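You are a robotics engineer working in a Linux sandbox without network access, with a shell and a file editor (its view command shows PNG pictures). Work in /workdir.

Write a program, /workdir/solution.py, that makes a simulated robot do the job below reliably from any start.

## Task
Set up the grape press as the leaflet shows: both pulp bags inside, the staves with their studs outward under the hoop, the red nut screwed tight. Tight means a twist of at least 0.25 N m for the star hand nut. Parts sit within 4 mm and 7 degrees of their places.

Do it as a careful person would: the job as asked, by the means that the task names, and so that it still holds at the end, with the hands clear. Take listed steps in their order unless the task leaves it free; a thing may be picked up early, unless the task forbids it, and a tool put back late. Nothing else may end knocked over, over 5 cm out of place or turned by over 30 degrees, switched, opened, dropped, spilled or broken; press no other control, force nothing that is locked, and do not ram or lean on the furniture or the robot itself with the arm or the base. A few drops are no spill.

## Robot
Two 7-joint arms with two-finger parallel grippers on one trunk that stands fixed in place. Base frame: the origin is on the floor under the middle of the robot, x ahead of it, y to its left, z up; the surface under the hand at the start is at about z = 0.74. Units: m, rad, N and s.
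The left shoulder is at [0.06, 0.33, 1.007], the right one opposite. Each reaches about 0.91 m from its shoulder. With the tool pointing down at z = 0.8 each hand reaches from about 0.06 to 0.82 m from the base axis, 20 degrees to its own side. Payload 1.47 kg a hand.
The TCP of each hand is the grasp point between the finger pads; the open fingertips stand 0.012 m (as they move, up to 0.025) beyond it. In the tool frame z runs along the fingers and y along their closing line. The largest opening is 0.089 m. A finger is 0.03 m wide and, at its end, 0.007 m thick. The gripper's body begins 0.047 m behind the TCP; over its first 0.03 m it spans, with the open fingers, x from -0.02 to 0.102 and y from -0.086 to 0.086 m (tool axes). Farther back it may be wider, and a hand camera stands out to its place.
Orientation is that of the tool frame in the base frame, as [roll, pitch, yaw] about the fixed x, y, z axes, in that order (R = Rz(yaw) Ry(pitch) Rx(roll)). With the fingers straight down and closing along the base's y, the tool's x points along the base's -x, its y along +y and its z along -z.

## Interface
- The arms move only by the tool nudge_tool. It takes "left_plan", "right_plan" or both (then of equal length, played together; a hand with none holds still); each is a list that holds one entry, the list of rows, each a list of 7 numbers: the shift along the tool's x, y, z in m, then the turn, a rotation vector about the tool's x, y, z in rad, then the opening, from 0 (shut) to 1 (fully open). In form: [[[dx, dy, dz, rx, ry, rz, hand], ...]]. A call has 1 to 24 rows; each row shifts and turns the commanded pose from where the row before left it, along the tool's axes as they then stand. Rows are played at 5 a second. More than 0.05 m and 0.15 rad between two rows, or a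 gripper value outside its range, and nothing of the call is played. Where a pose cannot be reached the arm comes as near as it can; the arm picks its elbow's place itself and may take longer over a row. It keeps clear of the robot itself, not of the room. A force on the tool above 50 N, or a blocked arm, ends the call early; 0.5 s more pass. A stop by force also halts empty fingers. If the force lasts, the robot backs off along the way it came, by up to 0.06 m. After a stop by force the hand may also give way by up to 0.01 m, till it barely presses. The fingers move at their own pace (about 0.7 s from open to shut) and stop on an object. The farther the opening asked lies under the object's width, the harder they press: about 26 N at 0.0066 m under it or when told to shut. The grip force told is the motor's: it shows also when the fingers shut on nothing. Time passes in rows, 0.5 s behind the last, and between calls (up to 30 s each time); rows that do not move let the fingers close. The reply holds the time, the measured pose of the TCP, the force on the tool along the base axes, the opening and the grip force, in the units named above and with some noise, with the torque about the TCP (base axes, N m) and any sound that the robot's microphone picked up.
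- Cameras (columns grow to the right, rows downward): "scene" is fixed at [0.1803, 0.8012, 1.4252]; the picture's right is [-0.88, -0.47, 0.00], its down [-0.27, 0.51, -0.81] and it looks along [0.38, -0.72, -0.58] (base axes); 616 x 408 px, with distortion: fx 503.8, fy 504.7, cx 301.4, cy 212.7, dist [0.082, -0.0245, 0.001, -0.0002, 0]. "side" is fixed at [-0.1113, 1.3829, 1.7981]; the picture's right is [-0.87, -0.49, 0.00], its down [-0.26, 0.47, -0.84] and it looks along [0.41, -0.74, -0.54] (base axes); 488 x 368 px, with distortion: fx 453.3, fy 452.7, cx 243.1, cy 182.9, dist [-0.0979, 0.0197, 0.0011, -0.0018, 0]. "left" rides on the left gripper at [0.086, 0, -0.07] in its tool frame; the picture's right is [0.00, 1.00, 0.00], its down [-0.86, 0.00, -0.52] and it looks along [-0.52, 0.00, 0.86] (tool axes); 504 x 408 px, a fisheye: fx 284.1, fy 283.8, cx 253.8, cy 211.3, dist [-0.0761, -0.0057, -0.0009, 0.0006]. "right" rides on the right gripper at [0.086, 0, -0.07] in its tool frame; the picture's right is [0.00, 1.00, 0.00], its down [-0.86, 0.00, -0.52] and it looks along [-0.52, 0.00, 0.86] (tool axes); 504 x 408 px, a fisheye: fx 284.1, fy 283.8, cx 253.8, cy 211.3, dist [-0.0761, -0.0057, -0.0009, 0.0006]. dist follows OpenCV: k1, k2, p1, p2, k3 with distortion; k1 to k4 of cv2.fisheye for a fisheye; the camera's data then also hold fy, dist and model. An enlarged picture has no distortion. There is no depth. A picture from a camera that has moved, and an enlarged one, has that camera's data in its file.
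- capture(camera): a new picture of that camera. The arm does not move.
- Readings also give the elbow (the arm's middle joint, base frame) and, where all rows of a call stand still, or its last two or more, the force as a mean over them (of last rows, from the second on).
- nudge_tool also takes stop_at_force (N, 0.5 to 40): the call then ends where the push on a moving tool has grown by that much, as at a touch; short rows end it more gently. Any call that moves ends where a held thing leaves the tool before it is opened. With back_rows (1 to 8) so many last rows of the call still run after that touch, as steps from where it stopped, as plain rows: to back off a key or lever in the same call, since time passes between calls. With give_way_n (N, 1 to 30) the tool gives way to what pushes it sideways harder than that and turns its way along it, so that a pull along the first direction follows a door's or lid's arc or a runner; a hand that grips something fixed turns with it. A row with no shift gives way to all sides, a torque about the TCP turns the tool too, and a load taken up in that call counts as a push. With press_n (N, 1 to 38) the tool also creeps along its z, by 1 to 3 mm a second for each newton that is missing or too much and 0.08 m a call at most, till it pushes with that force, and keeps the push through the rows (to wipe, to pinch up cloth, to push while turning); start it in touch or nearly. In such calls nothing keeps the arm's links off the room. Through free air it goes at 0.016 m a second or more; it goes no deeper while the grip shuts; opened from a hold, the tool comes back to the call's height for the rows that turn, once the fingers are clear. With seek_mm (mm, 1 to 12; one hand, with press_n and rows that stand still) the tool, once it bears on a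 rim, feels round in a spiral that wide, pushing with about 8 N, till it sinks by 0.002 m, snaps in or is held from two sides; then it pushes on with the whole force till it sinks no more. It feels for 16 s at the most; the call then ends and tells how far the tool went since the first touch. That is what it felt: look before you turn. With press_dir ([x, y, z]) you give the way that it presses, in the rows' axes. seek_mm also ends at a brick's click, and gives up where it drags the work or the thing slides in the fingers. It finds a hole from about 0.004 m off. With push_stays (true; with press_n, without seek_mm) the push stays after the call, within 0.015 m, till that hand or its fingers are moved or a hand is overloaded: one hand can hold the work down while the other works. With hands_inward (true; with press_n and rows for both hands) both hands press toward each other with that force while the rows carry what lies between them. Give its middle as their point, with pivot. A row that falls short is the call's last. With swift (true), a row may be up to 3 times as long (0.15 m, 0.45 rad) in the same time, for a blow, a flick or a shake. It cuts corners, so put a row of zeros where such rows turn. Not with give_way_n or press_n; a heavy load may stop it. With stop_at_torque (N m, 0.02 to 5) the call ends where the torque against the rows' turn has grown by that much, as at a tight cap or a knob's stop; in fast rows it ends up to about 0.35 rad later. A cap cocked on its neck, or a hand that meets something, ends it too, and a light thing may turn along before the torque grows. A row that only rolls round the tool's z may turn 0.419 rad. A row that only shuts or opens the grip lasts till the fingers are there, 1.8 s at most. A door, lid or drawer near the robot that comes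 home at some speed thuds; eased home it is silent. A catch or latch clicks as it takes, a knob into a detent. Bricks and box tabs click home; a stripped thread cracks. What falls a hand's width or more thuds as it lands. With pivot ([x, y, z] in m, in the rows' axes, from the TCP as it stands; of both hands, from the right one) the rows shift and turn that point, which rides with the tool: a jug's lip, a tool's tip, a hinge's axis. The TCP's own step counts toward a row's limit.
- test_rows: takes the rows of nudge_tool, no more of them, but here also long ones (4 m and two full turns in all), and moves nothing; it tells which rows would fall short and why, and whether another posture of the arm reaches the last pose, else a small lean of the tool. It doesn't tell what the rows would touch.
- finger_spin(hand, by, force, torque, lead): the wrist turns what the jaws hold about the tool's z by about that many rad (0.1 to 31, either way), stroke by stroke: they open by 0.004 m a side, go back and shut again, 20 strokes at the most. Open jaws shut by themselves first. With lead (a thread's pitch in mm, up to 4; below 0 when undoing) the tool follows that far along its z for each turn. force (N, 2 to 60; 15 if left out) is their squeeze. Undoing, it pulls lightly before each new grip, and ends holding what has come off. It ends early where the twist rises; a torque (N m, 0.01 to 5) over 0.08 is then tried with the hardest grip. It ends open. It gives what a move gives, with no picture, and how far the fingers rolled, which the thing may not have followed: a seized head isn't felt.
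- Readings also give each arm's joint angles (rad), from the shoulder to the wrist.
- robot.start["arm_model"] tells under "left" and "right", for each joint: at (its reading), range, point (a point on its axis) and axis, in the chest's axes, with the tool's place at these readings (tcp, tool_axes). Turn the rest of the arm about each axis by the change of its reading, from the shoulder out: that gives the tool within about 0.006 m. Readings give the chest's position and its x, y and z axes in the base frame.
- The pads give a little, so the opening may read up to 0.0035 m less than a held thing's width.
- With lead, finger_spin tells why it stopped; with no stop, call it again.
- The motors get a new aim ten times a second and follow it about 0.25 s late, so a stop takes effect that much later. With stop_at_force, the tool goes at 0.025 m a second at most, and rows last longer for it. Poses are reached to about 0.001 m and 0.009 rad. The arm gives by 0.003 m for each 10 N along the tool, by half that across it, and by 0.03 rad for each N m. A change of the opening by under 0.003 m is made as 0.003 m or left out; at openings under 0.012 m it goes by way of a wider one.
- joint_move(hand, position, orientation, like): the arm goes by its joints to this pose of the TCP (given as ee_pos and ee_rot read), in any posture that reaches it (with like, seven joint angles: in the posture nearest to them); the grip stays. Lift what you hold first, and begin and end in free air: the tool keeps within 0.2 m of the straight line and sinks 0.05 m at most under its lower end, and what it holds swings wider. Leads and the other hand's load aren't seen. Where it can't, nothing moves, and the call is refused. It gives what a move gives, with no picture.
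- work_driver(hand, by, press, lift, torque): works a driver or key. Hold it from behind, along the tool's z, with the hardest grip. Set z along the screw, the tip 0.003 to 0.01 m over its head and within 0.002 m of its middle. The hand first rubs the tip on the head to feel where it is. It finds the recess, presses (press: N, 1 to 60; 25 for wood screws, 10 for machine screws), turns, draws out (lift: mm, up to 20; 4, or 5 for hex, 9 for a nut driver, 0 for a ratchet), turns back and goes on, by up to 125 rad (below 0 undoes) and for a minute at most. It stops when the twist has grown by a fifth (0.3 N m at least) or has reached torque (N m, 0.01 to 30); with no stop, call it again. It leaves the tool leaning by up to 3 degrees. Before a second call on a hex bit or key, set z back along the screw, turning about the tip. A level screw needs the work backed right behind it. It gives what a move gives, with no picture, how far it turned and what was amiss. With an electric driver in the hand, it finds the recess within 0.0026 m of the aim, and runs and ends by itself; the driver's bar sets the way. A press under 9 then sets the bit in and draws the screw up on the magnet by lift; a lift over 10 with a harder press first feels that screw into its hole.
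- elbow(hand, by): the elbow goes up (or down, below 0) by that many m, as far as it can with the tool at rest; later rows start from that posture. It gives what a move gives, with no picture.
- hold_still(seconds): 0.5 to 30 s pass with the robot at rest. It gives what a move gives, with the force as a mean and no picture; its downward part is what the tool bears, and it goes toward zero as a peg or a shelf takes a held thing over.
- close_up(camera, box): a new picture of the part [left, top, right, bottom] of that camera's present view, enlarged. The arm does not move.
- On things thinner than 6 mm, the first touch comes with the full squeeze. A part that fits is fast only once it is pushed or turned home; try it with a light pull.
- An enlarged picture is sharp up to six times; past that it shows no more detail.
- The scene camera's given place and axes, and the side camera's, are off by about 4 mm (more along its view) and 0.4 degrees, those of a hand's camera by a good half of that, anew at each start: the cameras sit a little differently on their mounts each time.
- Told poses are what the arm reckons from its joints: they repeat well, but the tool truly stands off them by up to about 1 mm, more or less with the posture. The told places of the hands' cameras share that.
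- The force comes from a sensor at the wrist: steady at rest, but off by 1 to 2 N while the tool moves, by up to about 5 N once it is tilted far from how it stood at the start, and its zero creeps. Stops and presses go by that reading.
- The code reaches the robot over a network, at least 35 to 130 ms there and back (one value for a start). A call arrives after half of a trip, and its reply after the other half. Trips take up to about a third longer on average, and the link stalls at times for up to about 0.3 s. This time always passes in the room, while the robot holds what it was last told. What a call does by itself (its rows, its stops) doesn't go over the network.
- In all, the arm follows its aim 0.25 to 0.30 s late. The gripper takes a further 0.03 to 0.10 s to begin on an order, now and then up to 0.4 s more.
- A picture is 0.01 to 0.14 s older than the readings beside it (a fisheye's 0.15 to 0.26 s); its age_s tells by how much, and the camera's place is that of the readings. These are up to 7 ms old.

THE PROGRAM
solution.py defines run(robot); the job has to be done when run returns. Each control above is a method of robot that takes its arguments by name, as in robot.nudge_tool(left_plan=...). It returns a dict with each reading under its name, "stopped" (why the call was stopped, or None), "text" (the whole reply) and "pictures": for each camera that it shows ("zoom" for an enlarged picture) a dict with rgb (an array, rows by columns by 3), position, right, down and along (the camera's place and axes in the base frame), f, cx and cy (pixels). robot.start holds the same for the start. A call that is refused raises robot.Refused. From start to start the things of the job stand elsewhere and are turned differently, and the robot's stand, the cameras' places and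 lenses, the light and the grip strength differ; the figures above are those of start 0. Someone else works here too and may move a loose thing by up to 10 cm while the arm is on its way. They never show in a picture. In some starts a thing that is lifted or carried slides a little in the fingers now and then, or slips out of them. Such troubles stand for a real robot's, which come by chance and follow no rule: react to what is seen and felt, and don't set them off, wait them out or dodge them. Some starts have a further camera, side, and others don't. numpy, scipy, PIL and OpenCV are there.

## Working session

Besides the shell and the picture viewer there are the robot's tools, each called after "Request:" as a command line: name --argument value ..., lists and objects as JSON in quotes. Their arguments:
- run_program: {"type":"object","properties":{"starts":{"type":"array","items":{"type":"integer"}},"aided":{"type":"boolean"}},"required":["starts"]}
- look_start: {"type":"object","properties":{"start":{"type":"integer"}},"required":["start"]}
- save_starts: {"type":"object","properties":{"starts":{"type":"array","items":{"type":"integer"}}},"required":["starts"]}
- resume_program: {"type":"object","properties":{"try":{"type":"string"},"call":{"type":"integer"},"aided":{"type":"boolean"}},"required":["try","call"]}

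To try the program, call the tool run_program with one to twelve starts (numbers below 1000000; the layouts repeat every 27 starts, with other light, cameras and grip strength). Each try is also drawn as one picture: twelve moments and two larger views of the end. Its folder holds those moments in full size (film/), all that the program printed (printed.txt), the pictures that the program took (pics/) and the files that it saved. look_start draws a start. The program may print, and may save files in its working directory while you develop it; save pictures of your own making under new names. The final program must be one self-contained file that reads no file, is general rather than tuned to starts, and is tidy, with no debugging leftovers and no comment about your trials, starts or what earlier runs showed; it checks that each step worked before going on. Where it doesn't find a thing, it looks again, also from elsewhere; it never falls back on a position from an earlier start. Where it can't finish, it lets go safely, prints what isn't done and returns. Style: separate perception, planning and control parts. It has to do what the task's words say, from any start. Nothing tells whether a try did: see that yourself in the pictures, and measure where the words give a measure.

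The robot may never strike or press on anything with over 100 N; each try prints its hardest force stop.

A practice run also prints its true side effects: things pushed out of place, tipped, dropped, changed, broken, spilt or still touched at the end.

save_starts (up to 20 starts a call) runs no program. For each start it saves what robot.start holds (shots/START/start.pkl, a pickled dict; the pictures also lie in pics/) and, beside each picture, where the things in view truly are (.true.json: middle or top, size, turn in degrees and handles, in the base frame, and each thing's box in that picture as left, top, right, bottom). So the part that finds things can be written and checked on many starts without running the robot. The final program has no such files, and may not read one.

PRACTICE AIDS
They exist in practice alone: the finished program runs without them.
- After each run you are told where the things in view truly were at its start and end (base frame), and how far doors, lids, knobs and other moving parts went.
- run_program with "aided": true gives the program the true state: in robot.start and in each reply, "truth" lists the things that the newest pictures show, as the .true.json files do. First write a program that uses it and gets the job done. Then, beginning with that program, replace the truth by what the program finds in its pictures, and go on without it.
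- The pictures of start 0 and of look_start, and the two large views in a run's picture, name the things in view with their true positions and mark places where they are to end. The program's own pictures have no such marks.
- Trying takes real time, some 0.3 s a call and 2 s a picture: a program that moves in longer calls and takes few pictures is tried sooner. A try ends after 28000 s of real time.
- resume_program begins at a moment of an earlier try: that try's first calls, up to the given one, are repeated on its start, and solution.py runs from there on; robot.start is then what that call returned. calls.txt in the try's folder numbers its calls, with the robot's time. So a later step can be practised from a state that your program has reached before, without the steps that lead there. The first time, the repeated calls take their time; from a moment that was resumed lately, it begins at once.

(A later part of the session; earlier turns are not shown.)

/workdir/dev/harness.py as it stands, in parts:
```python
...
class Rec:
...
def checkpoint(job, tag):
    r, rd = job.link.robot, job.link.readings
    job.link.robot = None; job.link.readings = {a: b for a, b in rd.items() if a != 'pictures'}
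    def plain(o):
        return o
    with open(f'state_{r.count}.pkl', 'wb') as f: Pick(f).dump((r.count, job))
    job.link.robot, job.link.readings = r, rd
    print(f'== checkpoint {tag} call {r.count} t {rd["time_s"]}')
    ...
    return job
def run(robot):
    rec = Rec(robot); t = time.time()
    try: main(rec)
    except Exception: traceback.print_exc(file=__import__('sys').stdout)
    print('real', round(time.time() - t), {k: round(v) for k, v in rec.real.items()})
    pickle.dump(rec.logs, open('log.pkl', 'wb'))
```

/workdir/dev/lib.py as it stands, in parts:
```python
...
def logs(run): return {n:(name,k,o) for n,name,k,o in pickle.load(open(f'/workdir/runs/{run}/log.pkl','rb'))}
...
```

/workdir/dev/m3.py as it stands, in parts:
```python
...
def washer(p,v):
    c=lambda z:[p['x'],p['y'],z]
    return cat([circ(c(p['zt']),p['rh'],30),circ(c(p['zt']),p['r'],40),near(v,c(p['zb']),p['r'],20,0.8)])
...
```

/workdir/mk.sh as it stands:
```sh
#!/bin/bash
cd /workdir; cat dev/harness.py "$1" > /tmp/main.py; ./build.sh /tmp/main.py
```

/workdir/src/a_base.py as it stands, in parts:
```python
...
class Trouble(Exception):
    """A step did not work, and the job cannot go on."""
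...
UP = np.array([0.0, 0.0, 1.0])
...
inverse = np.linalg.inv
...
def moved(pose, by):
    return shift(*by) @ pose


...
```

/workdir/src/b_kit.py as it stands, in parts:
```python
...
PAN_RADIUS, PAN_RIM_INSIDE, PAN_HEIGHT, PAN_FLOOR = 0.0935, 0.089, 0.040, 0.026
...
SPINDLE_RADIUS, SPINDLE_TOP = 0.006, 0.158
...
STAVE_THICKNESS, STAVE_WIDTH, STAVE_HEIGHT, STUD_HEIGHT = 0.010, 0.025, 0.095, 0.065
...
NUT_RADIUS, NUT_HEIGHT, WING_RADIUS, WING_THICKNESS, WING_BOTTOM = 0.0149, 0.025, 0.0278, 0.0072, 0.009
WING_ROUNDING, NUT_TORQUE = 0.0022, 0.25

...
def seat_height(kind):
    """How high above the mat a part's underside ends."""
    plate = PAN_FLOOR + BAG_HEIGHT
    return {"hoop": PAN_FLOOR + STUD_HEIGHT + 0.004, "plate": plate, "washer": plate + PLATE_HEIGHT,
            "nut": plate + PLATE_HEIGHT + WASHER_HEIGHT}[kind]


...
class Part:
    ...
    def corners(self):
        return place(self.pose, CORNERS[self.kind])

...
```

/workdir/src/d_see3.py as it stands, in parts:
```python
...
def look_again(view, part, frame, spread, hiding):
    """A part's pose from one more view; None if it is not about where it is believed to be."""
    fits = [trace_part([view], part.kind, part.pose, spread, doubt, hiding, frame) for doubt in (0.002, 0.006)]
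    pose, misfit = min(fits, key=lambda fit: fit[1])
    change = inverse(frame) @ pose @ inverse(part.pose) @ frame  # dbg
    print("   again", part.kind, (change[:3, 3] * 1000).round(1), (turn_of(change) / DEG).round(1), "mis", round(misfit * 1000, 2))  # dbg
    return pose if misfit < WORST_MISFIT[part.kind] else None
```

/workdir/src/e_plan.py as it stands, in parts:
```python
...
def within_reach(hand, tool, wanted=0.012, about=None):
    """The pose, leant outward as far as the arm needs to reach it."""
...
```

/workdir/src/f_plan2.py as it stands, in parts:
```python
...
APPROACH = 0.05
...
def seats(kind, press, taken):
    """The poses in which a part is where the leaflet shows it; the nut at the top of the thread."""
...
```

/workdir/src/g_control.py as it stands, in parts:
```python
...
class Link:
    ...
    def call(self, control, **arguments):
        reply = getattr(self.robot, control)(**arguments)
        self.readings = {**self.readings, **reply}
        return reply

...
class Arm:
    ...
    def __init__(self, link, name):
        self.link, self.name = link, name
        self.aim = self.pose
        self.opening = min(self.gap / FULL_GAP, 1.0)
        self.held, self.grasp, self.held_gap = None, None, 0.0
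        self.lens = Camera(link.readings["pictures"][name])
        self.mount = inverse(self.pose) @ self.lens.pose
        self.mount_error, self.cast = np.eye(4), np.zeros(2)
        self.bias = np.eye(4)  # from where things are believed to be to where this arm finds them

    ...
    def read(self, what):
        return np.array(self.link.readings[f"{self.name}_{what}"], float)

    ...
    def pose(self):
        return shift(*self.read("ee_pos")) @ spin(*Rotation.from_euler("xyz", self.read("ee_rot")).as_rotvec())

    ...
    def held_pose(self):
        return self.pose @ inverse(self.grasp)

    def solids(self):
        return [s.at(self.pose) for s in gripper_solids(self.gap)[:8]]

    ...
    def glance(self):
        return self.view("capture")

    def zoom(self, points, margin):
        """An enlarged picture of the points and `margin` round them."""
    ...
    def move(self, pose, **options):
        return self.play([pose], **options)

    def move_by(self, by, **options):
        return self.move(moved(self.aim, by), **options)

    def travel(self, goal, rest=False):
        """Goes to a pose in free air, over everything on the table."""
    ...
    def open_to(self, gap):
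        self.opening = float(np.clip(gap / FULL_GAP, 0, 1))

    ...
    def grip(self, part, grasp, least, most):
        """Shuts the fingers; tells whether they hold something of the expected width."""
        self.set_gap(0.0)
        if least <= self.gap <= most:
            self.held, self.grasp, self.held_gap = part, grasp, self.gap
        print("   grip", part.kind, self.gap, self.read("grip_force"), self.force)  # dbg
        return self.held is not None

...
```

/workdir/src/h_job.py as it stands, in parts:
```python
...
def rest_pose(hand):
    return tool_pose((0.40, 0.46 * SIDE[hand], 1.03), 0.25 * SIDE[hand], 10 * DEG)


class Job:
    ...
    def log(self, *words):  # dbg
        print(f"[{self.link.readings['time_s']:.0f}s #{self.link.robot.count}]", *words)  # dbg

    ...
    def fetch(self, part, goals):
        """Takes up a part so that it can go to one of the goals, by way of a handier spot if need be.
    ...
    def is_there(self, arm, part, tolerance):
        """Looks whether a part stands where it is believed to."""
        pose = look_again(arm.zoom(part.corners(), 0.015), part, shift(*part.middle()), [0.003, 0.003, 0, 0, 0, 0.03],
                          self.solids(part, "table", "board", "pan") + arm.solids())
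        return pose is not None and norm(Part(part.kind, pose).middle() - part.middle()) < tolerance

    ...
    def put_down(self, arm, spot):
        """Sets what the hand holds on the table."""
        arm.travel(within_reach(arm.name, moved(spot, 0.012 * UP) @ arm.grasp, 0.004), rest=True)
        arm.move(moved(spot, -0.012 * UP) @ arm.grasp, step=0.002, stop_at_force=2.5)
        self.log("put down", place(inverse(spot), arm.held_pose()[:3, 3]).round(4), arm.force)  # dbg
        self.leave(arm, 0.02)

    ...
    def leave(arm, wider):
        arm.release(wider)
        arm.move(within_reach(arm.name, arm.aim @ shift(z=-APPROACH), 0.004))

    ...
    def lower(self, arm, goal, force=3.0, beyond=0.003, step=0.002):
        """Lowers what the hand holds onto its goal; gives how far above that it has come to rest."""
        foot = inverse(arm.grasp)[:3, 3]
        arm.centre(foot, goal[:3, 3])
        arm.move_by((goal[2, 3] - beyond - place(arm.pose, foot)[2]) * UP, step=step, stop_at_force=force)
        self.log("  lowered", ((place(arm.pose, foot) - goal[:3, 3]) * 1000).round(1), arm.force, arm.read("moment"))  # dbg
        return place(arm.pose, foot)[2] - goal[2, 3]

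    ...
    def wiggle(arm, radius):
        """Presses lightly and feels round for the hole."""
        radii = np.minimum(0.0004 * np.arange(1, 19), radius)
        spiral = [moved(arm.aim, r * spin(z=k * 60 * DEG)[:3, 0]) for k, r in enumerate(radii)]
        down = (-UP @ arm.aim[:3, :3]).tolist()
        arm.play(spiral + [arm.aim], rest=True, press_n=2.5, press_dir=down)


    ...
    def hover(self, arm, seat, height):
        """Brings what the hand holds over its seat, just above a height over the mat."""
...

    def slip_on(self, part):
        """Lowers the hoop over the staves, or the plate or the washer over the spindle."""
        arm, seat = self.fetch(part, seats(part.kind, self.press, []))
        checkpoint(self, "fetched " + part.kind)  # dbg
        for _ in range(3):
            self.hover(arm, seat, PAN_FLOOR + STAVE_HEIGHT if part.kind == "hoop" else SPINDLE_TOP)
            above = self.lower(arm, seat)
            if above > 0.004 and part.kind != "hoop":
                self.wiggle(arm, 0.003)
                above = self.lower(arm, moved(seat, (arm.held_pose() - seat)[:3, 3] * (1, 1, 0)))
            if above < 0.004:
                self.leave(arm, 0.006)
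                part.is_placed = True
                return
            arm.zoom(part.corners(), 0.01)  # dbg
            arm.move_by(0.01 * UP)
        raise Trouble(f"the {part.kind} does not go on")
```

```bash
cd /workdir; cat src/d_see2.py src/d_see2b.py src/d_see3.py; cat dev/lib.py dev/t8.py dev/t6.py dev/data.py
```

```text
# ------------------------------------------------------------------------------- staves

def woodiness(view):
    """High on bare wood; low on the pan, on its highlights and on the mat."""
    return view.rgb[..., 1] - view.rgb[..., 2]


def stave_outline_edges(view, pose, low, high):
    """The edges of a stave, between two heights on it, that stand out against what lies behind."""
    edges = box_edges(view, pose, SOLIDS["stave"][0], (0.0008, 0.0008, 0.002))
    return edges[(edges[:, 2] >= low) & (edges[:, 2] <= high)]


def find_rack_stave(view, pose, solids):
    """Refines where a stave stands, by its outline against the mat; None if it is not there."""
    edges = stave_outline_edges(view, pose, RACK_HEIGHT + 0.02, 1.0)
    edges = edges[unhidden(view, place(pose, edges[:, :3]), solids)]
    pose, share = fit_pose([view], [view.rgb[..., 0] - view.rgb[..., 2]], [edges], pose,
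                           [0.002, 0.002, 0, 0, 0, 0.01], reaches_for(view, pose[:3, 3], 0.003))
    print("   rack share", round(share, 2), len(edges))  # dbg
    return pose if share > 0.4 else None


def see_held_stave(view, pose, solids):
    """Where the stave in the hand is, by the outline of its lower half; and how well that fits."""
    edges = stave_outline_edges(view, pose, -1.0, 0.05)
    edges = edges[unhidden(view, place(pose, edges[:, :3]), solids)]
    edges = np.vstack([edges] + 2 * [edges[edges[:, 2] < 0.002]])
    return fit_pose([view], [woodiness(view)], [edges], pose, [0.002, 0.004, 0.0003, 0.004, 0.01, 0.004],
                    reaches_for(view, pose[:3, 3], 0.005))


def see_pan(view, press, solids):
    """The press frame as this one view shows it; and how well that fits."""
    edges = PAN_EDGES[view.shows(view.project(place(press, PAN_EDGES[:, :3])))]
    edges = edges[unhidden(view, place(press, edges[:, :3]), solids, 0.002)]
    return fit_pose([view], [view.rgb[..., 0]], [edges], press, [0.001, 0.001, 0, 0, 0, 0.002],
                    reaches_for(view, press[:3, 3], 0.0016))



# ----------------------------------------------------------------------------- the hoop

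def find_hoop(views, press, ignored):
    """The hoop's pose, roughly: a thin dark ring, turned as the two brown spots beside it are."""
    step, bottom = 0.002, MAT_Z + HOOP_ON_BARS
    grid = level_grid(press, (-0.42, 0.34), (-0.62, 0.62), HOOP_ON_BARS + HOOP_BAND / 2, step)
    score = 0
    for view in views:
        bright = view.sample(view.rgb.max(-1), grid) + 1
        around = cv2.morphologyEx(bright, cv2.MORPH_CLOSE, np.ones((7, 7), np.uint8))
        line = np.minimum(1 - bright / around, 0.3) * view.sample((view.warm < 0.2) & ~covered(view, ignored), grid) * (bright > 2)
        score = np.maximum(score, ring_mean(line.astype(np.float32), HOOP_RADIUS / step - 1, HOOP_RADIUS / step + 1))
    if score.max() < 0.07:
        return None
    centre = grid[np.unravel_index(score.argmax(), score.shape)] * (1, 1, 0) + bottom * UP
    poses = [shift(*centre) @ spin(z=angle) for angle in np.arange(-90, 90, 2) * DEG]
    spots = np.array([place(pose, [[0, s * HANDLE_RADIUS, z] for s in (1, -1) for z in (0.02, 0.03, HANDLE_TOP)]) for pose in poses])
    brown = sum(view.sample((view.warm > 0.0) & (view.cool > -0.3), spots) for view in views).reshape(len(poses), 2, 3).sum(2)
    brown = np.sqrt(brown).sum(1)
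    return poses[sum(np.roll(brown, k) for k in range(-2, 3)).argmax()]


def band_edges(view, pose):
    """The inner and the outer outline of the hoop's band, the band on the higher side."""
    eye, edges = place(inverse(pose), view.pose[:3, 3]), []
    for side in (1, -1):
        ring = circle_edges(HOOP_RADIUS + side * HOOP_THICKNESS / 2, 0, 90, side > 0)
        wall_shows = side * ((eye - ring[:, :3]) * ring[:, :3]).sum(1) > 0
        ring[~wall_shows, 2] = HOOP_BAND
        edges.append(ring[np.abs(ring[:, 0]) > 0.01])
    return np.vstack(edges)


# -------------------------------------------------------------------------- loose parts

APPARENT_AREA = {"bag": 0.0035, "plate": 0.0085, "washer": 0.00065, "nut": 0.0011}


def spot(views, kind, press, ignored):
    """Where wide views show patches of a kind's colour and size, the likeliest first."""
    found = []
    for view in views:
        for outline in blobs(view, kind, ignored):
            point = view.on_level(outline.mean(0), MAT_Z + CORNERS[kind][:, 2].max() / 2)
            sight = point - view.pose[:3, 3]
            area = cv2.contourArea(outline) * (norm(sight) / view.focal[0]) ** 2
            doubt = abs(np.log(area / APPARENT_AREA[kind])) + 1 + unit(sight)[2]
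            x, y, _ = place(inverse(press), point)
            if doubt < 1.0 and -0.42 < x < 0.34 and abs(y) < 0.62:
                found.append((doubt, point))
    points = []
    for _, point in sorted(found, key=lambda one: one[0]):
        if all(norm(point - other) > 0.04 for other in points):
            points.append(point)
    return points


def rough_poses(views, kind, press, ignored):
    """Where a part of this kind may lie, by wide views, the likeliest first."""
    if kind == "hoop":
        return [pose for pose in [find_hoop(views, press, ignored)] if pose is not None]
    return [shift(*point[:2], MAT_Z) for point in spot(views, kind, press, ignored)]


def attitudes(kind):
    """Ways in which a part may lie, to start a fit from."""
    turns = [spin(z=a) for a in np.arange(4) * np.pi / 2]
    if kind == "bag":
        eighths = [spin(z=a) for a in np.arange(8) * np.pi / 4]
        return eighths + [turn @ spin(y=tip) for turn in eighths[:4] for tip in (np.pi / 2, -np.pi / 2)]
    tilts = [np.eye(4)] + [turn @ spin(y=40 * DEG) @ inverse(turn) for turn in turns]
    return {"plate": tilts[:1] + [turn @ spin(y=8 * DEG) for turn in turns], "washer": tilts, "nut": [t @ spin(z=a) for t in tilts for a in (0, np.pi / 4)]}[kind]


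def in_front(view, point, solids):
    """Those solids that reach nearer to the camera than the point and stand about in line with it."""
    eye = view.pose[:3, 3]
    line = eye + np.linspace(0, 1, 40)[:, None] * (point - eye)
    return [s for s in solids if s.distance(line).min() < 0.06 and s.distance(eye) < norm(point - eye)]


def sight_part(view, part, ignored, hiding=()):
    """Lines of sight round the patch of the part's colour that is nearest to where it is expected."""
    expected = tuple(view.project(part.middle()))
    scale = norm(part.middle() - view.pose[:3, 3]) / view.focal[0]
    outlines = blobs(view, part.kind, ignored, 0.15 * APPARENT_AREA[part.kind] / scale ** 2)
    if not outlines:
        return None
    outline = max(outlines, key=lambda o: cv2.pointPolygonTest(o, expected, True))
    rays = free_rays(view, outline, list(ignored) + in_front(view, part.middle(), hiding))
    return rays if len(rays) > 20 else None


def meeting_point(sightings):
    """The point nearest to the middle lines of sight."""
    across = [np.eye(3) - np.outer(*2 * [unit(rays.max(0) + rays.min(0))]) for _, rays in sightings]
    return np.linalg.solve(sum(across), sum(a @ view.pose[:3, 3] for a, (view, _) in zip(across, sightings)))


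RIMS = {"washer": [(WASHER_RADIUS, WASHER_HEIGHT), (HOLE_RADIUS, WASHER_HEIGHT)],
        "plate": [(PLATE_RADIUS, PLATE_DISC), (HOLE_RADIUS, PLATE_HEIGHT)]}


def rim_edges(view, kind, pose):
    """The upper rim and the hole of a round part, and as much of its lower rim as the view shows."""
    radius, eye = RIMS[kind][0][0], place(inverse(pose), view.pose[:3, 3])
    lower = circle_edges(radius, 0.002 * (kind == "plate"), 40, True)
    lower = lower[((eye - lower[:, :3]) * lower[:, :3]).sum(1) > 0.15 * radius * norm(eye)]
    return np.vstack([circle_edges(*rim, 50, True) for rim in RIMS[kind]] + [lower])


def telling_edges(view, kind, pose):
    """The edges by which a part is told in a view, each set with the image that shows it best."""
    red, green, blue = np.moveaxis(view.rgb, 2, 0)
    if kind == "hoop":
        handles = np.vstack([box_edges(view, pose, handle, [0.002] * 3) for handle in HANDLES])
        return [(band_edges(view, pose), -40 * np.log(view.rgb.max(-1) + 5)), (handles, view.rgb)]
    if kind in RIMS:
        edges = rim_edges(view, kind, pose)
        return [(edges[unhidden(view, place(pose, edges[:, :3]), Part(kind, pose).solids()[1:])], view.rgb)]
    image = np.minimum(red, blue) - 0.5 * green if kind == "bag" else red - 1.3 * green
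    return [(hull_edges(view, pose, PIECES[kind]), image)]


def trace_part(views, kind, pose, spread, doubt, hiding=(), frame=None):
    """A part's pose by its edges, from a guess within `doubt`; and the misfit."""
    sets = [(view, image, edges[unhidden(view, place(pose, edges[:, :3]), hiding)])
            for view in views for edges, image in telling_edges(view, kind, pose)]
    pose, share = fit_pose(*zip(*sets), pose, spread, reaches_for(views[0], pose[:3, 3], doubt), frame)
    return pose, 0.002 * (1 - share)


def refit(sightings, kind, pose, spread):
    """A part's pose, from a near guess; and the misfit. Shiny round parts are told by their edges."""
    if kind not in RIMS:
        return fit_outline(sightings, PIECES[kind], pose, spread)
    return trace_part([view for view, _ in sightings], kind, pose, np.multiply(spread, [1, 1, 1, 1, 1, 0]),
                      0.0025 if kind == "washer" else 0.005)


def fit_part(sightings, kind):
    """A loose part's pose from two close views; and the misfit."""
    middle, height, spread = meeting_point(sightings), CORNERS[kind][:, 2].max(), [0.02] * 3 + [0.6] * 3
    thinned = [(view, rays[::3]) for view, rays in sightings]
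    starts = [shift(*middle) @ attitude @ shift(z=-height / 2) for attitude in attitudes(kind)]
    shapes = [PIECES[kind]] + (kind == "washer") * [[circle(WASHER_RADIUS, WASHER_HEIGHT)]]
    first = spread[:3] + [0] * 3 if kind == "plate" else spread
    fits = sorted((fit_outline(thinned, shape, start, first, 14) for start in starts for shape in shapes), key=lambda fit: fit[1])
    poses = [pose if pose[2, 2] > 0 or kind == "nut" else pose @ shift(z=height) @ spin(x=np.pi) for pose, _ in fits]
    pose, misfit = min((refit(sightings, kind, pose, spread) for pose in poses[:10 if kind in RIMS else 2]),
                       key=lambda fit: fit[1])
    if tilt_of(pose) < 3.5 * DEG:
        pose = turned(pose, swing(pose[:3, 2], UP), place(pose, height * UP))
        pose, misfit = refit(sightings, kind, pose, [0.02, 0.02, 0.02, 0, 0, 0.6])
    return pose, misfit


WORST_MISFIT = {"bag": 0.0016, "hoop": 0.0012, "plate": 0.0011, "washer": 0.0013, "nut": 0.0009}


def recognise(views, part, press, ignored, hiding):
    """A loose part's pose from two close views of where it is expected; None if they don't show it."""
    if part.kind == "hoop":
        pose = find_hoop(views, press, ignored)
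        if pose is None:
            return None
        pose, misfit = trace_part(views, "hoop", pose, [0.005] * 3 + [0.05] * 3, 0.005)
        if tilt_of(pose) < 1.5 * DEG:
            pose = levelled(pose)
    else:
        sightings = [(view, sight_part(view, part, ignored, hiding)) for view in views]
        if any(rays is None for _, rays in sightings):
            return None
        pose, misfit = fit_part(sightings, part.kind)
    print("   recognise", part.kind, pose[:3, 3].round(4), "yaw", round(bearing(pose[:, 0]) / DEG, 1), "tilt", round(tilt_of(pose) / DEG, 1), "mis", round(misfit * 1000, 2))  # dbg
    return pose if misfit < WORST_MISFIT[part.kind] else None


def look_again(view, part, frame, spread, hiding):
    """A part's pose from one more view; None if it is not about where it is believed to be."""
    fits = [trace_part([view], part.kind, part.pose, spread, doubt, hiding, frame) for doubt in (0.002, 0.006)]
    pose, misfit = min(fits, key=lambda fit: fit[1])
    change = inverse(frame) @ pose @ inverse(part.pose) @ frame  # dbg
    print("   again", part.kind, (change[:3, 3] * 1000).round(1), (turn_of(change) / DEG).round(1), "mis", round(misfit * 1000, 2))  # dbg
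    return pose if misfit < WORST_MISFIT[part.kind] else None
import sys,glob,os; sys.path.insert(0,'/workdir/dev')
from data import *
for f in sorted(glob.glob('/workdir/src/[a-y]_*.py'))+['/workdir/dev/harness.py']: exec(compile(open(f).read(),f,'exec'))
def dots(view,pts,col=(0,255,0),im=None,sc=1):
    if im is None: im=cv2.resize(np.ascontiguousarray(view.rgb[...,::-1].clip(0,255).astype(np.uint8)),None,fx=sc,fy=sc,interpolation=cv2.INTER_CUBIC)
    for u in view.project(np.asarray(pts)[:,:3]):
        if abs(u).max()<3000: cv2.circle(im,(int(((u[0]+.5)*sc-.5)*16),int(((u[1]+.5)*sc-.5)*16)),14,col,-1,cv2.LINE_AA,4)
    return im
def sheet(ims,cols,out='/workdir/v/a.png',size=None):
    if size: ims=[cv2.resize(i,None,fx=size/max(i.shape[:2]),fy=size/max(i.shape[:2]),interpolation=cv2.INTER_AREA) for i in ims]
    H=max(i.shape[0] for i in ims);W=max(i.shape[1] for i in ims); M=np.zeros((-(-len(ims)//cols)*H,cols*W,3),np.uint8)
    for k,x in enumerate(ims): M[k//cols*H:k//cols*H+x.shape[0],k%cols*W:k%cols*W+x.shape[1]]=x
    cv2.imwrite(out,M)
def logs(run): return {n:(name,k,o) for n,name,k,o in pickle.load(open(f'/workdir/runs/{run}/log.pkl','rb'))}
def state(run,n): return restore(f'/workdir/runs/{run}/state_{n}.pkl',None)
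def zooms(run,what='close_up'):
    ns=[n for n,v in logs(run).items() if v[0]==what]
    fs=sorted(glob.glob(f'/workdir/runs/{run}/pics/*_zoom.png')) if what=='close_up' else sorted(f for f in glob.glob(f'/workdir/runs/{run}/pics/*.png') if f.endswith(('left.png','right.png')) and '/000_' not in f)
    return dict(zip(ns,fs[-len(ns):]))
def viewof(run,n,J,L=None):
    L=L or logs(run); a=J.arms[L[n][1]['camera']]; return View(pic(zooms(run,L[n][0])[n]),a.mount_error,a.cast)
from t6 import *
import io,contextlib
def desc(w,part):
    if w is None: return 'NONE'
    t=part.pose@w.grasp.taking; g=w.goal@w.grasp.holding
    return f"{w.hand} c{w.cost:.1f} w{w.grasp.width:.3f} lean{np.arccos(-t[2,2])/DEG:.0f} roll{norm(turn_of(inverse(w.grasp.taking)@w.grasp.holding))/DEG:.0f} sl{slack(w.hand,t):.3f}->lean{np.arccos(-g[2,2])/DEG:.0f} sl{slack(w.hand,g):.3f} tw{twist_of(w.hand,g)/DEG:.0f}"
def bags_of(l):
    out=[]
    for t in truth(l)['things']:
        if 'bag' in t['name']: out.append((Part('bag',shift(*t['centre'])@spin(z=(t['yaw']+90)*DEG)@shift(z=-.0275)),t['tilt']))
    return out
def press_of(l):
    t=[t for t in truth(l)['things'] if 'pan' in t['name']][0]; return shift(t['centre'][0]+.0103,t['centre'][1],MAT_Z)
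def fixed(press): return [s.at(press) for v in FIXTURES.values() for s in v]
if __name__=='__main__':
  for l in range(27):
    press=press_of(l); rack=[s for x in RACK_X for y in RACK_Y for s in Part('stave',press@shift(x,y,0)@spin(z=np.pi)).solids()]
    B=bags_of(l); r=[]
    for i,(b,tilt) in enumerate(B):
        if tilt>45: r.append('tipped'); continue
        S=fixed(press)+rack+B[1-i][0].solids(); G=seats('bag',press,[]); t=time.time()
        for g in G:
            w=plan_exact(b,[g],S) if not tilt else None
            if w: r.append('E '+desc(w,b)[:30])
            else: r.append('S '+desc(plan_staging(b,press,[g],S),b)[:40])
    print(l,round(time.time()-t,1),' | '.join(r).replace('w0.040 ',''))
from lib import *
import sys
def data(st):
    run=f'015_start{st}'; L=logs(run); n=max(int(f.split('_')[-1][:-4]) for f in glob.glob(f'../runs/{run}/state_*')); J=state(run,n)
    return J,[(k,p,[viewof(run,i,J,L) for i in ns]) for k,p,ns in J.found]
def over(v,pose,kind,rays=None):
    im=cv2.resize(np.ascontiguousarray((v.rgb[...,::-1]*1.2).clip(0,255).astype(np.uint8)),None,fx=1,fy=1)
    for pc in PIECES[kind]:
        cv2.polylines(im,[cv2.convexHull((v.project(place(pose,pc))*16).astype(np.int32))],True,(0,255,0),1,cv2.LINE_AA,4)
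    if rays is not None: dots(v,v.pose[:3,3]+rays,(255,0,255),im)
    return im
if __name__=='__main__':
  kinds=sys.argv[1].split(','); ims=[]
  for st in (54,55,59,62,67,69,70,77):
    J,D=data(st); ign=[s.at(J.press) for s in FIXTURES['leaflet']+FIXTURES['pan'][:1]]
    T=[t for t in truth(st%27)['things'] if 'bag' in t['name']]
    for k,p,V in D:
        if k not in kinds: continue
        part=Part(k,shift(*p[:2],MAT_Z)); t=time.time()
        S=[(v,sight_part(v,part,ign)) for v in V]
        if any(r is None for _,r in S): print(st,k,'none'); continue
        pose,m=fit_part(S,k); part.pose=pose
        tr=min(T,key=lambda t:norm(t['centre']-part.middle()))
        print(st,k,part.middle().round(4),'yaw',round(bearing(pose[:,0])/DEG,1),'tilt',round(tilt_of(pose)/DEG,1),'low',round(part.corners()[:,2].min(),4),'mis',round(m*1000,2),'t',round(time.time()-t,1),(((part.middle()-tr['centre'])*1000).round(1),tr['yaw'],tr['tilt']) if k=='bag' else '')
        ims+=[over(v,pose,k,r) for v,r in S]
  print(ims[0].shape); sheet(ims,8,size=250 if len(ims)>16 else 400) if len(ims)>16 else sheet(ims,4,size=400)
import glob,json,pickle,numpy as np,cv2
def truth(l):
    t=json.load(open(glob.glob(f'/workdir/shots/{l}/pics/*scene.true.json')[0])); return t
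def pic(f):
    d=json.load(open(f[:-4]+'.json')); d['rgb']=cv2.imread(f)[...,::-1].copy(); return d
def survey(l):
    r=glob.glob(f'/workdir/runs/0[01][901]_start{l+27}')[0]
    return [pic(r+'/pics/'+n+'.png') for n in ('004_left','006_right','007_zoom')]
```

```bash
cd /workdir/dev; python3 -c "
from lib import *
for r in ('022_start70','023_start70'):
    for n,(name,k,o) in logs(r).items():
        if name=='finger_spin': print(r,n,k,{a:b for a,b in o.items() if a in ('stopped','fingers rolled','strokes','left_ee_pos','left_ee_rot','left_finger_gap','time_s')}, o['text'][:300].replace('\n',' | '), '...', o['text'][-300:].replace('\n',' | '))
"; tail -25 ../runs/018_start70/printed.txt | cut -c1-200; nproc; ls ../runs | tail -12
```

```text
022_start70 353 {'hand': 'left', 'by': 6.28, 'force': 15, 'torque': 0.33, 'lead': 2} {'stopped': None, 'time_s': 633.0, 'left_ee_pos': [0.6549, 0.1299, 0.9346], 'left_ee_rot': [-3.138, -0.003, 2.885], 'left_finger_gap': 0.0615, 'fingers rolled': 6.283, 'strokes': 3} time_s: 633.0 | left_ee_pos: [0.6549, 0.1299, 0.9346] | left_ee_rot: [-3.138, -0.003, 2.885] | left_force: [1.0, 0.0, -0.8] | left_mean force: [0.82, -0.11, -0.94] | left_moment: [-0.03, 0.18, 0.0] | left_finger_gap: 0.0615 | left_grip_force: 0.1 | left_joint angles: [-0.178, 0.703, 0.756, 1.318, -0.473, 1.306, -2. ... 0.02] | right_finger_gap: 0.0651 | right_grip_force: 0.1 | right_joint angles: [0.159, -0.595, -0.429, 2.389, -0.265, 1.138, 0.113] | right_elbow: [-0.06, -0.371, 1.276] | chest position: [-0.0001, -0.0002, 1.007] | chest axes: [[1.0, 0.0, 0.0], [0.0, 1.0, 0.0], [0.0, 0.0, 1.0]] | fingers rolled: 6.283 | strokes: 3
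022_start70 356 {'hand': 'left', 'by': 12.56, 'force': 15, 'torque': 0.33, 'lead': 2} {'stopped': None, 'time_s': 684.6, 'left_ee_pos': [0.655, 0.1295, 0.9317], 'left_ee_rot': [3.126, -0.007, 2.89], 'left_finger_gap': 0.0615, 'fingers rolled': 12.566, 'strokes': 5} time_s: 684.6 | left_ee_pos: [0.655, 0.1295, 0.9317] | left_ee_rot: [3.126, -0.007, 2.89] | left_force: [0.7, -0.2, -0.8] | left_mean force: [0.76, -0.24, -0.81] | left_moment: [0.01, 0.13, 0.0] | left_finger_gap: 0.0615 | left_grip_force: 0.1 | left_joint angles: [-0.103, 0.672, 0.642, 1.319, -0.414, 1.288, -2.841 ... .02] | right_finger_gap: 0.0651 | right_grip_force: 0.0 | right_joint angles: [0.157, -0.595, -0.429, 2.389, -0.265, 1.138, 0.113] | right_elbow: [-0.06, -0.371, 1.276] | chest position: [-0.0001, -0.0002, 1.007] | chest axes: [[1.0, 0.0, 0.0], [0.0, 1.0, 0.0], [0.0, 0.0, 1.0]] | fingers rolled: 12.566 | strokes: 5
022_start70 359 {'hand': 'left', 'by': 25, 'force': 15, 'torque': 0.33, 'lead': 2} {'stopped': None, 'time_s': 749.6, 'left_ee_pos': [0.6542, 0.1304, 0.928], 'left_ee_rot': [3.129, -0.003, 2.876], 'left_finger_gap': 0.0611, 'fingers rolled': 15.708, 'strokes': 6} time_s: 749.6 | left_ee_pos: [0.6542, 0.1304, 0.928] | left_ee_rot: [3.129, -0.003, 2.876] | left_force: [1.1, 0.0, -0.7] | left_mean force: [1.35, -0.3, -0.73] | left_moment: [-0.01, 0.19, 0.01] | left_finger_gap: 0.0611 | left_grip_force: 0.0 | left_joint angles: [-0.089, 0.66, 0.609, 1.339, -0.387, 1.265, -2.868 ... .03] | right_finger_gap: 0.0651 | right_grip_force: 0.0 | right_joint angles: [0.157, -0.595, -0.428, 2.389, -0.264, 1.138, 0.113] | right_elbow: [-0.06, -0.371, 1.276] | chest position: [-0.0001, -0.0002, 1.007] | chest axes: [[1.0, 0.0, 0.0], [0.0, 1.0, 0.0], [0.0, 0.0, 1.0]] | fingers rolled: 15.708 | strokes: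 6
023_start70 362 {'hand': 'left', 'by': 25, 'force': 15, 'torque': 0.33, 'lead': 2} {'stopped': 'the twist at the wrist rose to the torque asked for', 'time_s': 784.2, 'left_ee_pos': [0.6551, 0.1295, 0.9278], 'left_ee_rot': [-3.133, 0.017, -0.574], 'left_finger_gap': 0.0611, 'fingers rolled': 3.176, 'strokes': 4} time_s: 784.2 | left_ee_pos: [0.6551, 0.1295, 0.9278] | left_ee_rot: [-3.133, 0.017, -0.574] | left_force: [1.2, 0.1, -0.4] | left_mean force: [1.14, 0.28, -0.46] | left_moment: [-0.04, 0.2, 0.01] | left_finger_gap: 0.0611 | left_grip_force: 0.0 | left_joint angles: [0.243, 0.597, 0.124, 1.328, -0.087, 1.237, -0.19 ...  angles: [0.157, -0.595, -0.428, 2.389, -0.264, 1.138, 0.113] | right_elbow: [-0.0601, -0.3711, 1.276] | chest position: [-0.0001, -0.0002, 1.007] | chest axes: [[1.0, 0.0, 0.0], [0.0, 1.0, 0.0], [0.0, 0.0, 1.0]] | fingers rolled: 3.176 | strokes: 4 | stopped: the twist at the wrist rose to the torque asked for
   recognise nut [ 0.7676 -0.1634  0.7523] yaw 37.2 tilt 0.0 mis 0.19
[560s #321] way nut staging right cost 0.4 lean [10, 10]
   again nut [ 0.4 -0.1 -0. ] [0. 0. 0.] mis 0.59
   grip nut 0.0451 27.9 [ 0.  -0.8  0.2]
[581s #329] put down [0.0004 0.0004 0.0006] [-0.1 -1.   0.3]
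   recognise nut [0.4836 0.0693 0.7406] yaw 0.4 tilt 0.0 mis 0.69
[594s #337] way nut exact left cost 0.0 lean [0, 0]
   again nut [-0.  -0.6 -0. ] [ 0.   0.  -0.2] mis 0.65
   grip nut 0.0407 27.7 [ 0.8  0.  -0.9]
== checkpoint fetched nut call 342 t 603.9
   again nut [0.1 0.  1.8] [-0.  -0.1 -0. ] mis 0.56
[607s #346]   pan [-0.3  0. ] 1.0
[612s #350]   lowered [ 0.1 -0.6 10.2] [ 0.7  0.  -0.9] [0.   0.17 0.  ]
== checkpoint nut on top call 352 t 613.5
2.67 times; it has an f, cx and cy of its own
real 188 {'nudge_tool': 162, 'capture': 4, 'close_up': 10, 'hold_still': 11}
2
016_start57
016_start73
017_start62
017_start70
017_start73
018_start70
019_start70
020_start70
021_start70
022_start70
023_start70
024_start70
```

```bash
cd /workdir; python3 - <<'E'
import re
p='src/h_job.py'; s=open(p).read()
a=s.index("    def slip_on(self, part):")
s=s[:a]+'''    def thread_on(self, arm, seat, rim, play):
        """Lowers what the hand holds over a rim at some height, to within `play` of its seat."""
        for _ in range(3):
            self.hover(arm, seat, rim)
            above = self.lower(arm, seat)
            if above > play and arm.held.kind != "hoop":
                self.wiggle(arm, 0.003)
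                above = self.lower(arm, moved(seat, (arm.held_pose() - seat)[:3, 3] * (1, 1, 0)))
            if above < play:
                return
            arm.zoom(arm.held.corners(), 0.01)  # dbg
            arm.move_by(0.01 * UP)
        raise Trouble(f"the {arm.held.kind} does not go on")

    def slip_on(self, part):
        """Lowers the hoop over the staves, or the plate or the washer over the spindle."""
        arm, seat = self.fetch(part, seats(part.kind, self.press, []))
        checkpoint(self, "fetched " + part.kind)  # dbg
        self.thread_on(arm, seat, PAN_FLOOR + STAVE_HEIGHT if part.kind == "hoop" else SPINDLE_TOP, 0.004)
        self.leave(arm, 0.006)
        part.is_placed = True
        self.log("placed", self.is_there(arm, part, 0.004))  # dbg

    def screw_on(self, nut):
        """Sets the nut on the spindle and turns it till it is tight on the washer."""
        arm, start = self.fetch(nut, seats("nut", self.press, []))
        checkpoint(self, "fetched nut")  # dbg
        seat = moved(start, (seat_height("nut") - SPINDLE_TOP) * UP)
        self.thread_on(arm, seat, SPINDLE_TOP, SPINDLE_TOP - seat_height("nut") - 0.003)
        checkpoint(self, "nut on top")  # dbg
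        to_go, grasp = 2 * np.pi * (arm.held_pose() - seat)[2, 3] / THREAD_PITCH, arm.grasp
        for _ in range(8):
            rolled, is_tight = arm.screw(25, 1.3 * NUT_TORQUE)
            to_go -= rolled
            self.log("screwed", rolled, is_tight, round(to_go, 1), arm.pose[:3, 3].round(4))  # dbg
            if is_tight and to_go < 3 * np.pi:
                nut.pose = moved(arm.pose @ inverse(grasp), seat[:3, 3] - (arm.pose @ inverse(grasp))[:3, 3])
                nut.is_placed = True
                arm.move(within_reach(arm.name, moved(arm.aim, APPROACH * UP), 0.004))
                self.log("placed", look_again(arm.zoom(nut.corners(), 0.015), nut, nut.pose, [0, 0, 0.003, 0, 0, 0.1], arm.solids()) is not None)  # dbg
                return
            if is_tight:
                to_go -= arm.screw(-np.pi, 5 * NUT_TORQUE)[0]
        raise Trouble("the nut does not come tight on the washer")

    # ------------------------------------------------------------------ the whole job

    def keep_at(self, step, part):
        """Does a step, and begins it anew if its part slips out of the fingers."""
        for _ in range(4):
            try:
                return step(part)
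            except Dropped:
                self.log("DROPPED", part.kind)  # dbg
                checkpoint(self, "dropped")  # dbg
        raise Trouble(f"the {part.kind} keeps slipping out of the fingers")

    def for_each(self, kind, step):
        for part in [part for part in self.parts if part.kind == kind]:
            self.keep_at(step, part)

    def steps(self):
        return {"finding the press": self.survey,
                "the pulp bags": lambda: self.for_each("bag", self.set_bag),
                "the staves": self.set_staves,
                "the hoop": lambda: self.for_each("hoop", self.slip_on),
                "the plate": lambda: self.for_each("plate", self.slip_on),
                "the washer": lambda: self.for_each("washer", self.slip_on),
                "the nut": lambda: self.for_each("nut", self.screw_on)}

    def withdraw(self):
        """Puts back what a hand still holds, and takes both hands away."""
        for arm in self.arms.values():
            if arm.held is not None:
                self.put_down(arm, arm.taken_from)
        for arm in self.arms.values():
            arm.travel(rest_pose(arm.name))
'''
open(p,'w').write(s)
p='src/g_control.py'; s=open(p).read()
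s=s.replace('''            self.held, self.grasp, self.held_gap = part, grasp, self.gap
''','''            self.held, self.grasp, self.held_gap, self.taken_from = part, grasp, self.gap, part.pose
''').replace('''self.held, self.grasp, self.held_gap = None, None, 0.0''','''self.held, self.grasp, self.held_gap, self.taken_from = None, None, 0.0, None''')
s=s.rstrip('\n')+'''

    def screw(self, by, torque):
        """Turns the nut between the fingers, and ends open. Gives how far, and whether the torque was reached."""
        self.held = None
        reply = self.link.call("finger_spin", hand=self.name, by=by, force=15, torque=torque,
                               lead=np.sign(by) * THREAD_PITCH * 1000)
        self.aim, self.link.at_rest = self.pose, False
        self.open_to(self.gap)
        if reply["stopped"]: print("   SPIN", reply["stopped"])  # dbg
        return np.sign(by) * abs(reply["fingers rolled"]), "torque" in (reply["stopped"] or "")
'''
open(p,'w').write(s)
p='src/b_kit.py'; s=open(p).read()
s=s.replace("WING_ROUNDING, NUT_TORQUE = 0.0022, 0.25","WING_ROUNDING, NUT_TORQUE, THREAD_PITCH = 0.0022, 0.25, 0.002")
open(p,'w').write(s)
p='dev/harness.py'; s=open(p).read()
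s=s.replace('''def run(robot):
    rec = Rec(robot); t = time.time()
    try: main(rec)
    except Exception: traceback.print_exc(file=__import__('sys').stdout)
    print('real',''','''def run(robot):
    global print
    import builtins
    out = open('dbg.txt', 'w')
    def print(*a, **k): builtins.print(*a, file=out, flush=True)
    rec = Rec(robot); t = time.time()
    try: main(rec)
    except Exception: print(traceback.format_exc())
    builtins.print(''.join(l[:160] for l in open('dbg.txt').readlines()[-2:]))
    print('real',''')
open(p,'w').write(s)
E
cat > dev/m_all.py <<'E'
def main(robot):
    job = Job(robot)
    for name, step in job.steps().items():
        try: step()
        except (Trouble, Dropped, robot.Refused) as e:
            print(traceback.format_exc()); checkpoint(job, 'trouble')
            for a in job.arms.values(): a.glance()
            robot.capture(camera='scene'); print('TROUBLE', name, repr(e)); return
        checkpoint(job, name)
    job.withdraw(); print('ALL DONE')
E
./mk.sh dev/m_all.py; cd dev; python3 t8.py 2>&1 | cut -c1-220
```

```text
0 0.1 tipped | E left c1.5 lean20 roll0  | E left c1.9 lean20 roll0 
1 0.1 S left c1.7 lean10 roll0 sl0.027->l | S left c1.5 lean10 roll0 sl0.027->l | E left c1.5 lean20 roll0  | E left c1.7 lean20 roll0 
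2 1.3 S left c1.6 lean10 roll0 sl0.037->l | S left c1.8 lean10 roll0 sl0.037->l | S left c7.1 lean32 roll12 sl0.011-> | S left c7.3 lean32 roll12 sl0.011->
3 1.4 S left c1.4 lean0 roll0 sl0.035->le | E left c1.1 lean20 roll0  | S left c1.2 lean0 roll0 sl0.058->le | S left c1.2 lean0 roll0 sl0.058->le
4 1.3 S left c3.3 lean21 roll6 sl0.028->l | E left c1.2 lean20 roll0  | S left c4.0 lean21 roll6 sl0.013->l | S left c4.2 lean21 roll6 sl0.013->l
5 1.4 tipped | S left c4.0 lean21 roll6 sl0.013->l | S left c4.2 lean21 roll6 sl0.013->l
6 0.8 S left c3.5 lean12 roll12 sl0.024-> | S left c3.7 lean12 roll12 sl0.024-> | E left c1.2 lean20 roll0  | S left c2.7 lean20 roll0 sl0.048->l
7 5.3 E left c2.9 lean13 roll0  | E left c2.3 lean13 roll0  | S NONE | S NONE
8 0.1 S left c5.7 lean31 roll6 sl0.013->l | S left c5.4 lean31 roll6 sl0.013->l | E right c7.2 lean32 roll0 | E right c7.5 lean32 roll0
9 1.5 S left c4.2 lean21 roll6 sl0.007->l | S left c4.3 lean21 roll6 sl0.007->l | S left c1.9 lean0 roll0 sl0.018->le | S left c1.6 lean0 roll0 sl0.018->le
10 0.7 S left c3.0 lean20 roll0 sl0.070->l | E left c1.4 lean20 roll0  | E left c3.9 lean26 roll0  | S left c4.2 lean21 roll6 sl0.010->l
11 1.7 E left c1.3 lean20 roll0  | S left c2.4 lean12 roll6 sl0.022->l | S left c2.7 lean6 roll6 sl0.011->le | S left c2.9 lean6 roll6 sl0.011->le
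12 1.2 S left c2.1 lean10 roll0 sl0.019->l | E left c1.2 lean20 roll0  | S left c6.5 lean21 roll18 sl0.024-> | S left c6.2 lean21 roll18 sl0.024->
13 0.8 tipped | E left c1.1 lean20 roll0  | S left c2.7 lean20 roll0 sl0.026->l
14 3.1 E left c1.2 lean20 roll0  | E left c2.1 lean20 roll0  | S left c4.3 lean12 roll6 sl0.006->l | S left c4.3 lean12 roll6 sl0.006->l
15 1.5 S left c4.3 lean16 roll12 sl0.021-> | S left c4.0 lean16 roll12 sl0.021-> | S left c7.0 lean18 roll18 sl0.012-> | S left c6.7 lean18 roll18 sl0.012->
16 1.3 E left c5.1 lean26 roll0  | E left c3.7 lean26 roll0  | S left c1.9 lean10 roll0 sl0.060->l | S left c1.5 lean10 roll0 sl0.060->l
17 0.2 S left c1.6 lean0 roll0 sl0.037->le | S left c1.2 lean0 roll0 sl0.037->le | E left c1.9 lean16 roll0  | E left c1.5 lean20 roll0 
18 0.1 E left c3.3 lean26 roll0  | E left c3.3 lean26 roll0  | E left c2.0 lean20 roll0  | E left c1.5 lean20 roll0 
19 0.1 E left c1.1 lean20 roll0  | E left c2.0 lean20 roll0  | E left c1.5 lean20 roll0  | E left c1.9 lean20 roll0 
20 1.3 S left c4.3 lean16 roll12 sl0.020-> | S left c4.0 lean16 roll12 sl0.020-> | S left c7.1 lean21 roll18 sl0.010-> | S left c7.3 lean21 roll18 sl0.010->
21 0.7 S left c1.5 lean10 roll0 sl0.055->l | S left c1.7 lean10 roll0 sl0.055->l | S left c6.0 lean31 roll6 sl0.007->l | E left c6.4 lean32 roll0 
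22 5.2 S left c5.0 lean16 roll12 sl0.008-> | S left c4.7 lean16 roll12 sl0.008-> | S NONE | S NONE
23 3.6 S left c3.9 lean21 roll6 sl0.011->l | S left c4.1 lean21 roll6 sl0.011->l | S left c5.9 lean23 roll12 sl0.030-> | S left c5.8 lean23 roll12 sl0.030->
24 5.0 E left c1.2 lean20 roll0  | S left c1.7 lean10 roll0 sl0.046->l | S NONE | S NONE
25 0.6 S NONE | S NONE | S right c5.6 lean31 roll6 sl0.015-> | E right c7.1 lean32 roll0
26 1.3 S left c2.1 lean10 roll0 sl0.021->l | E left c1.2 lean20 roll0  | S left c1.5 lean10 roll0 sl0.037->l | S left c1.7 lean10 roll0 sl0.037->l
```

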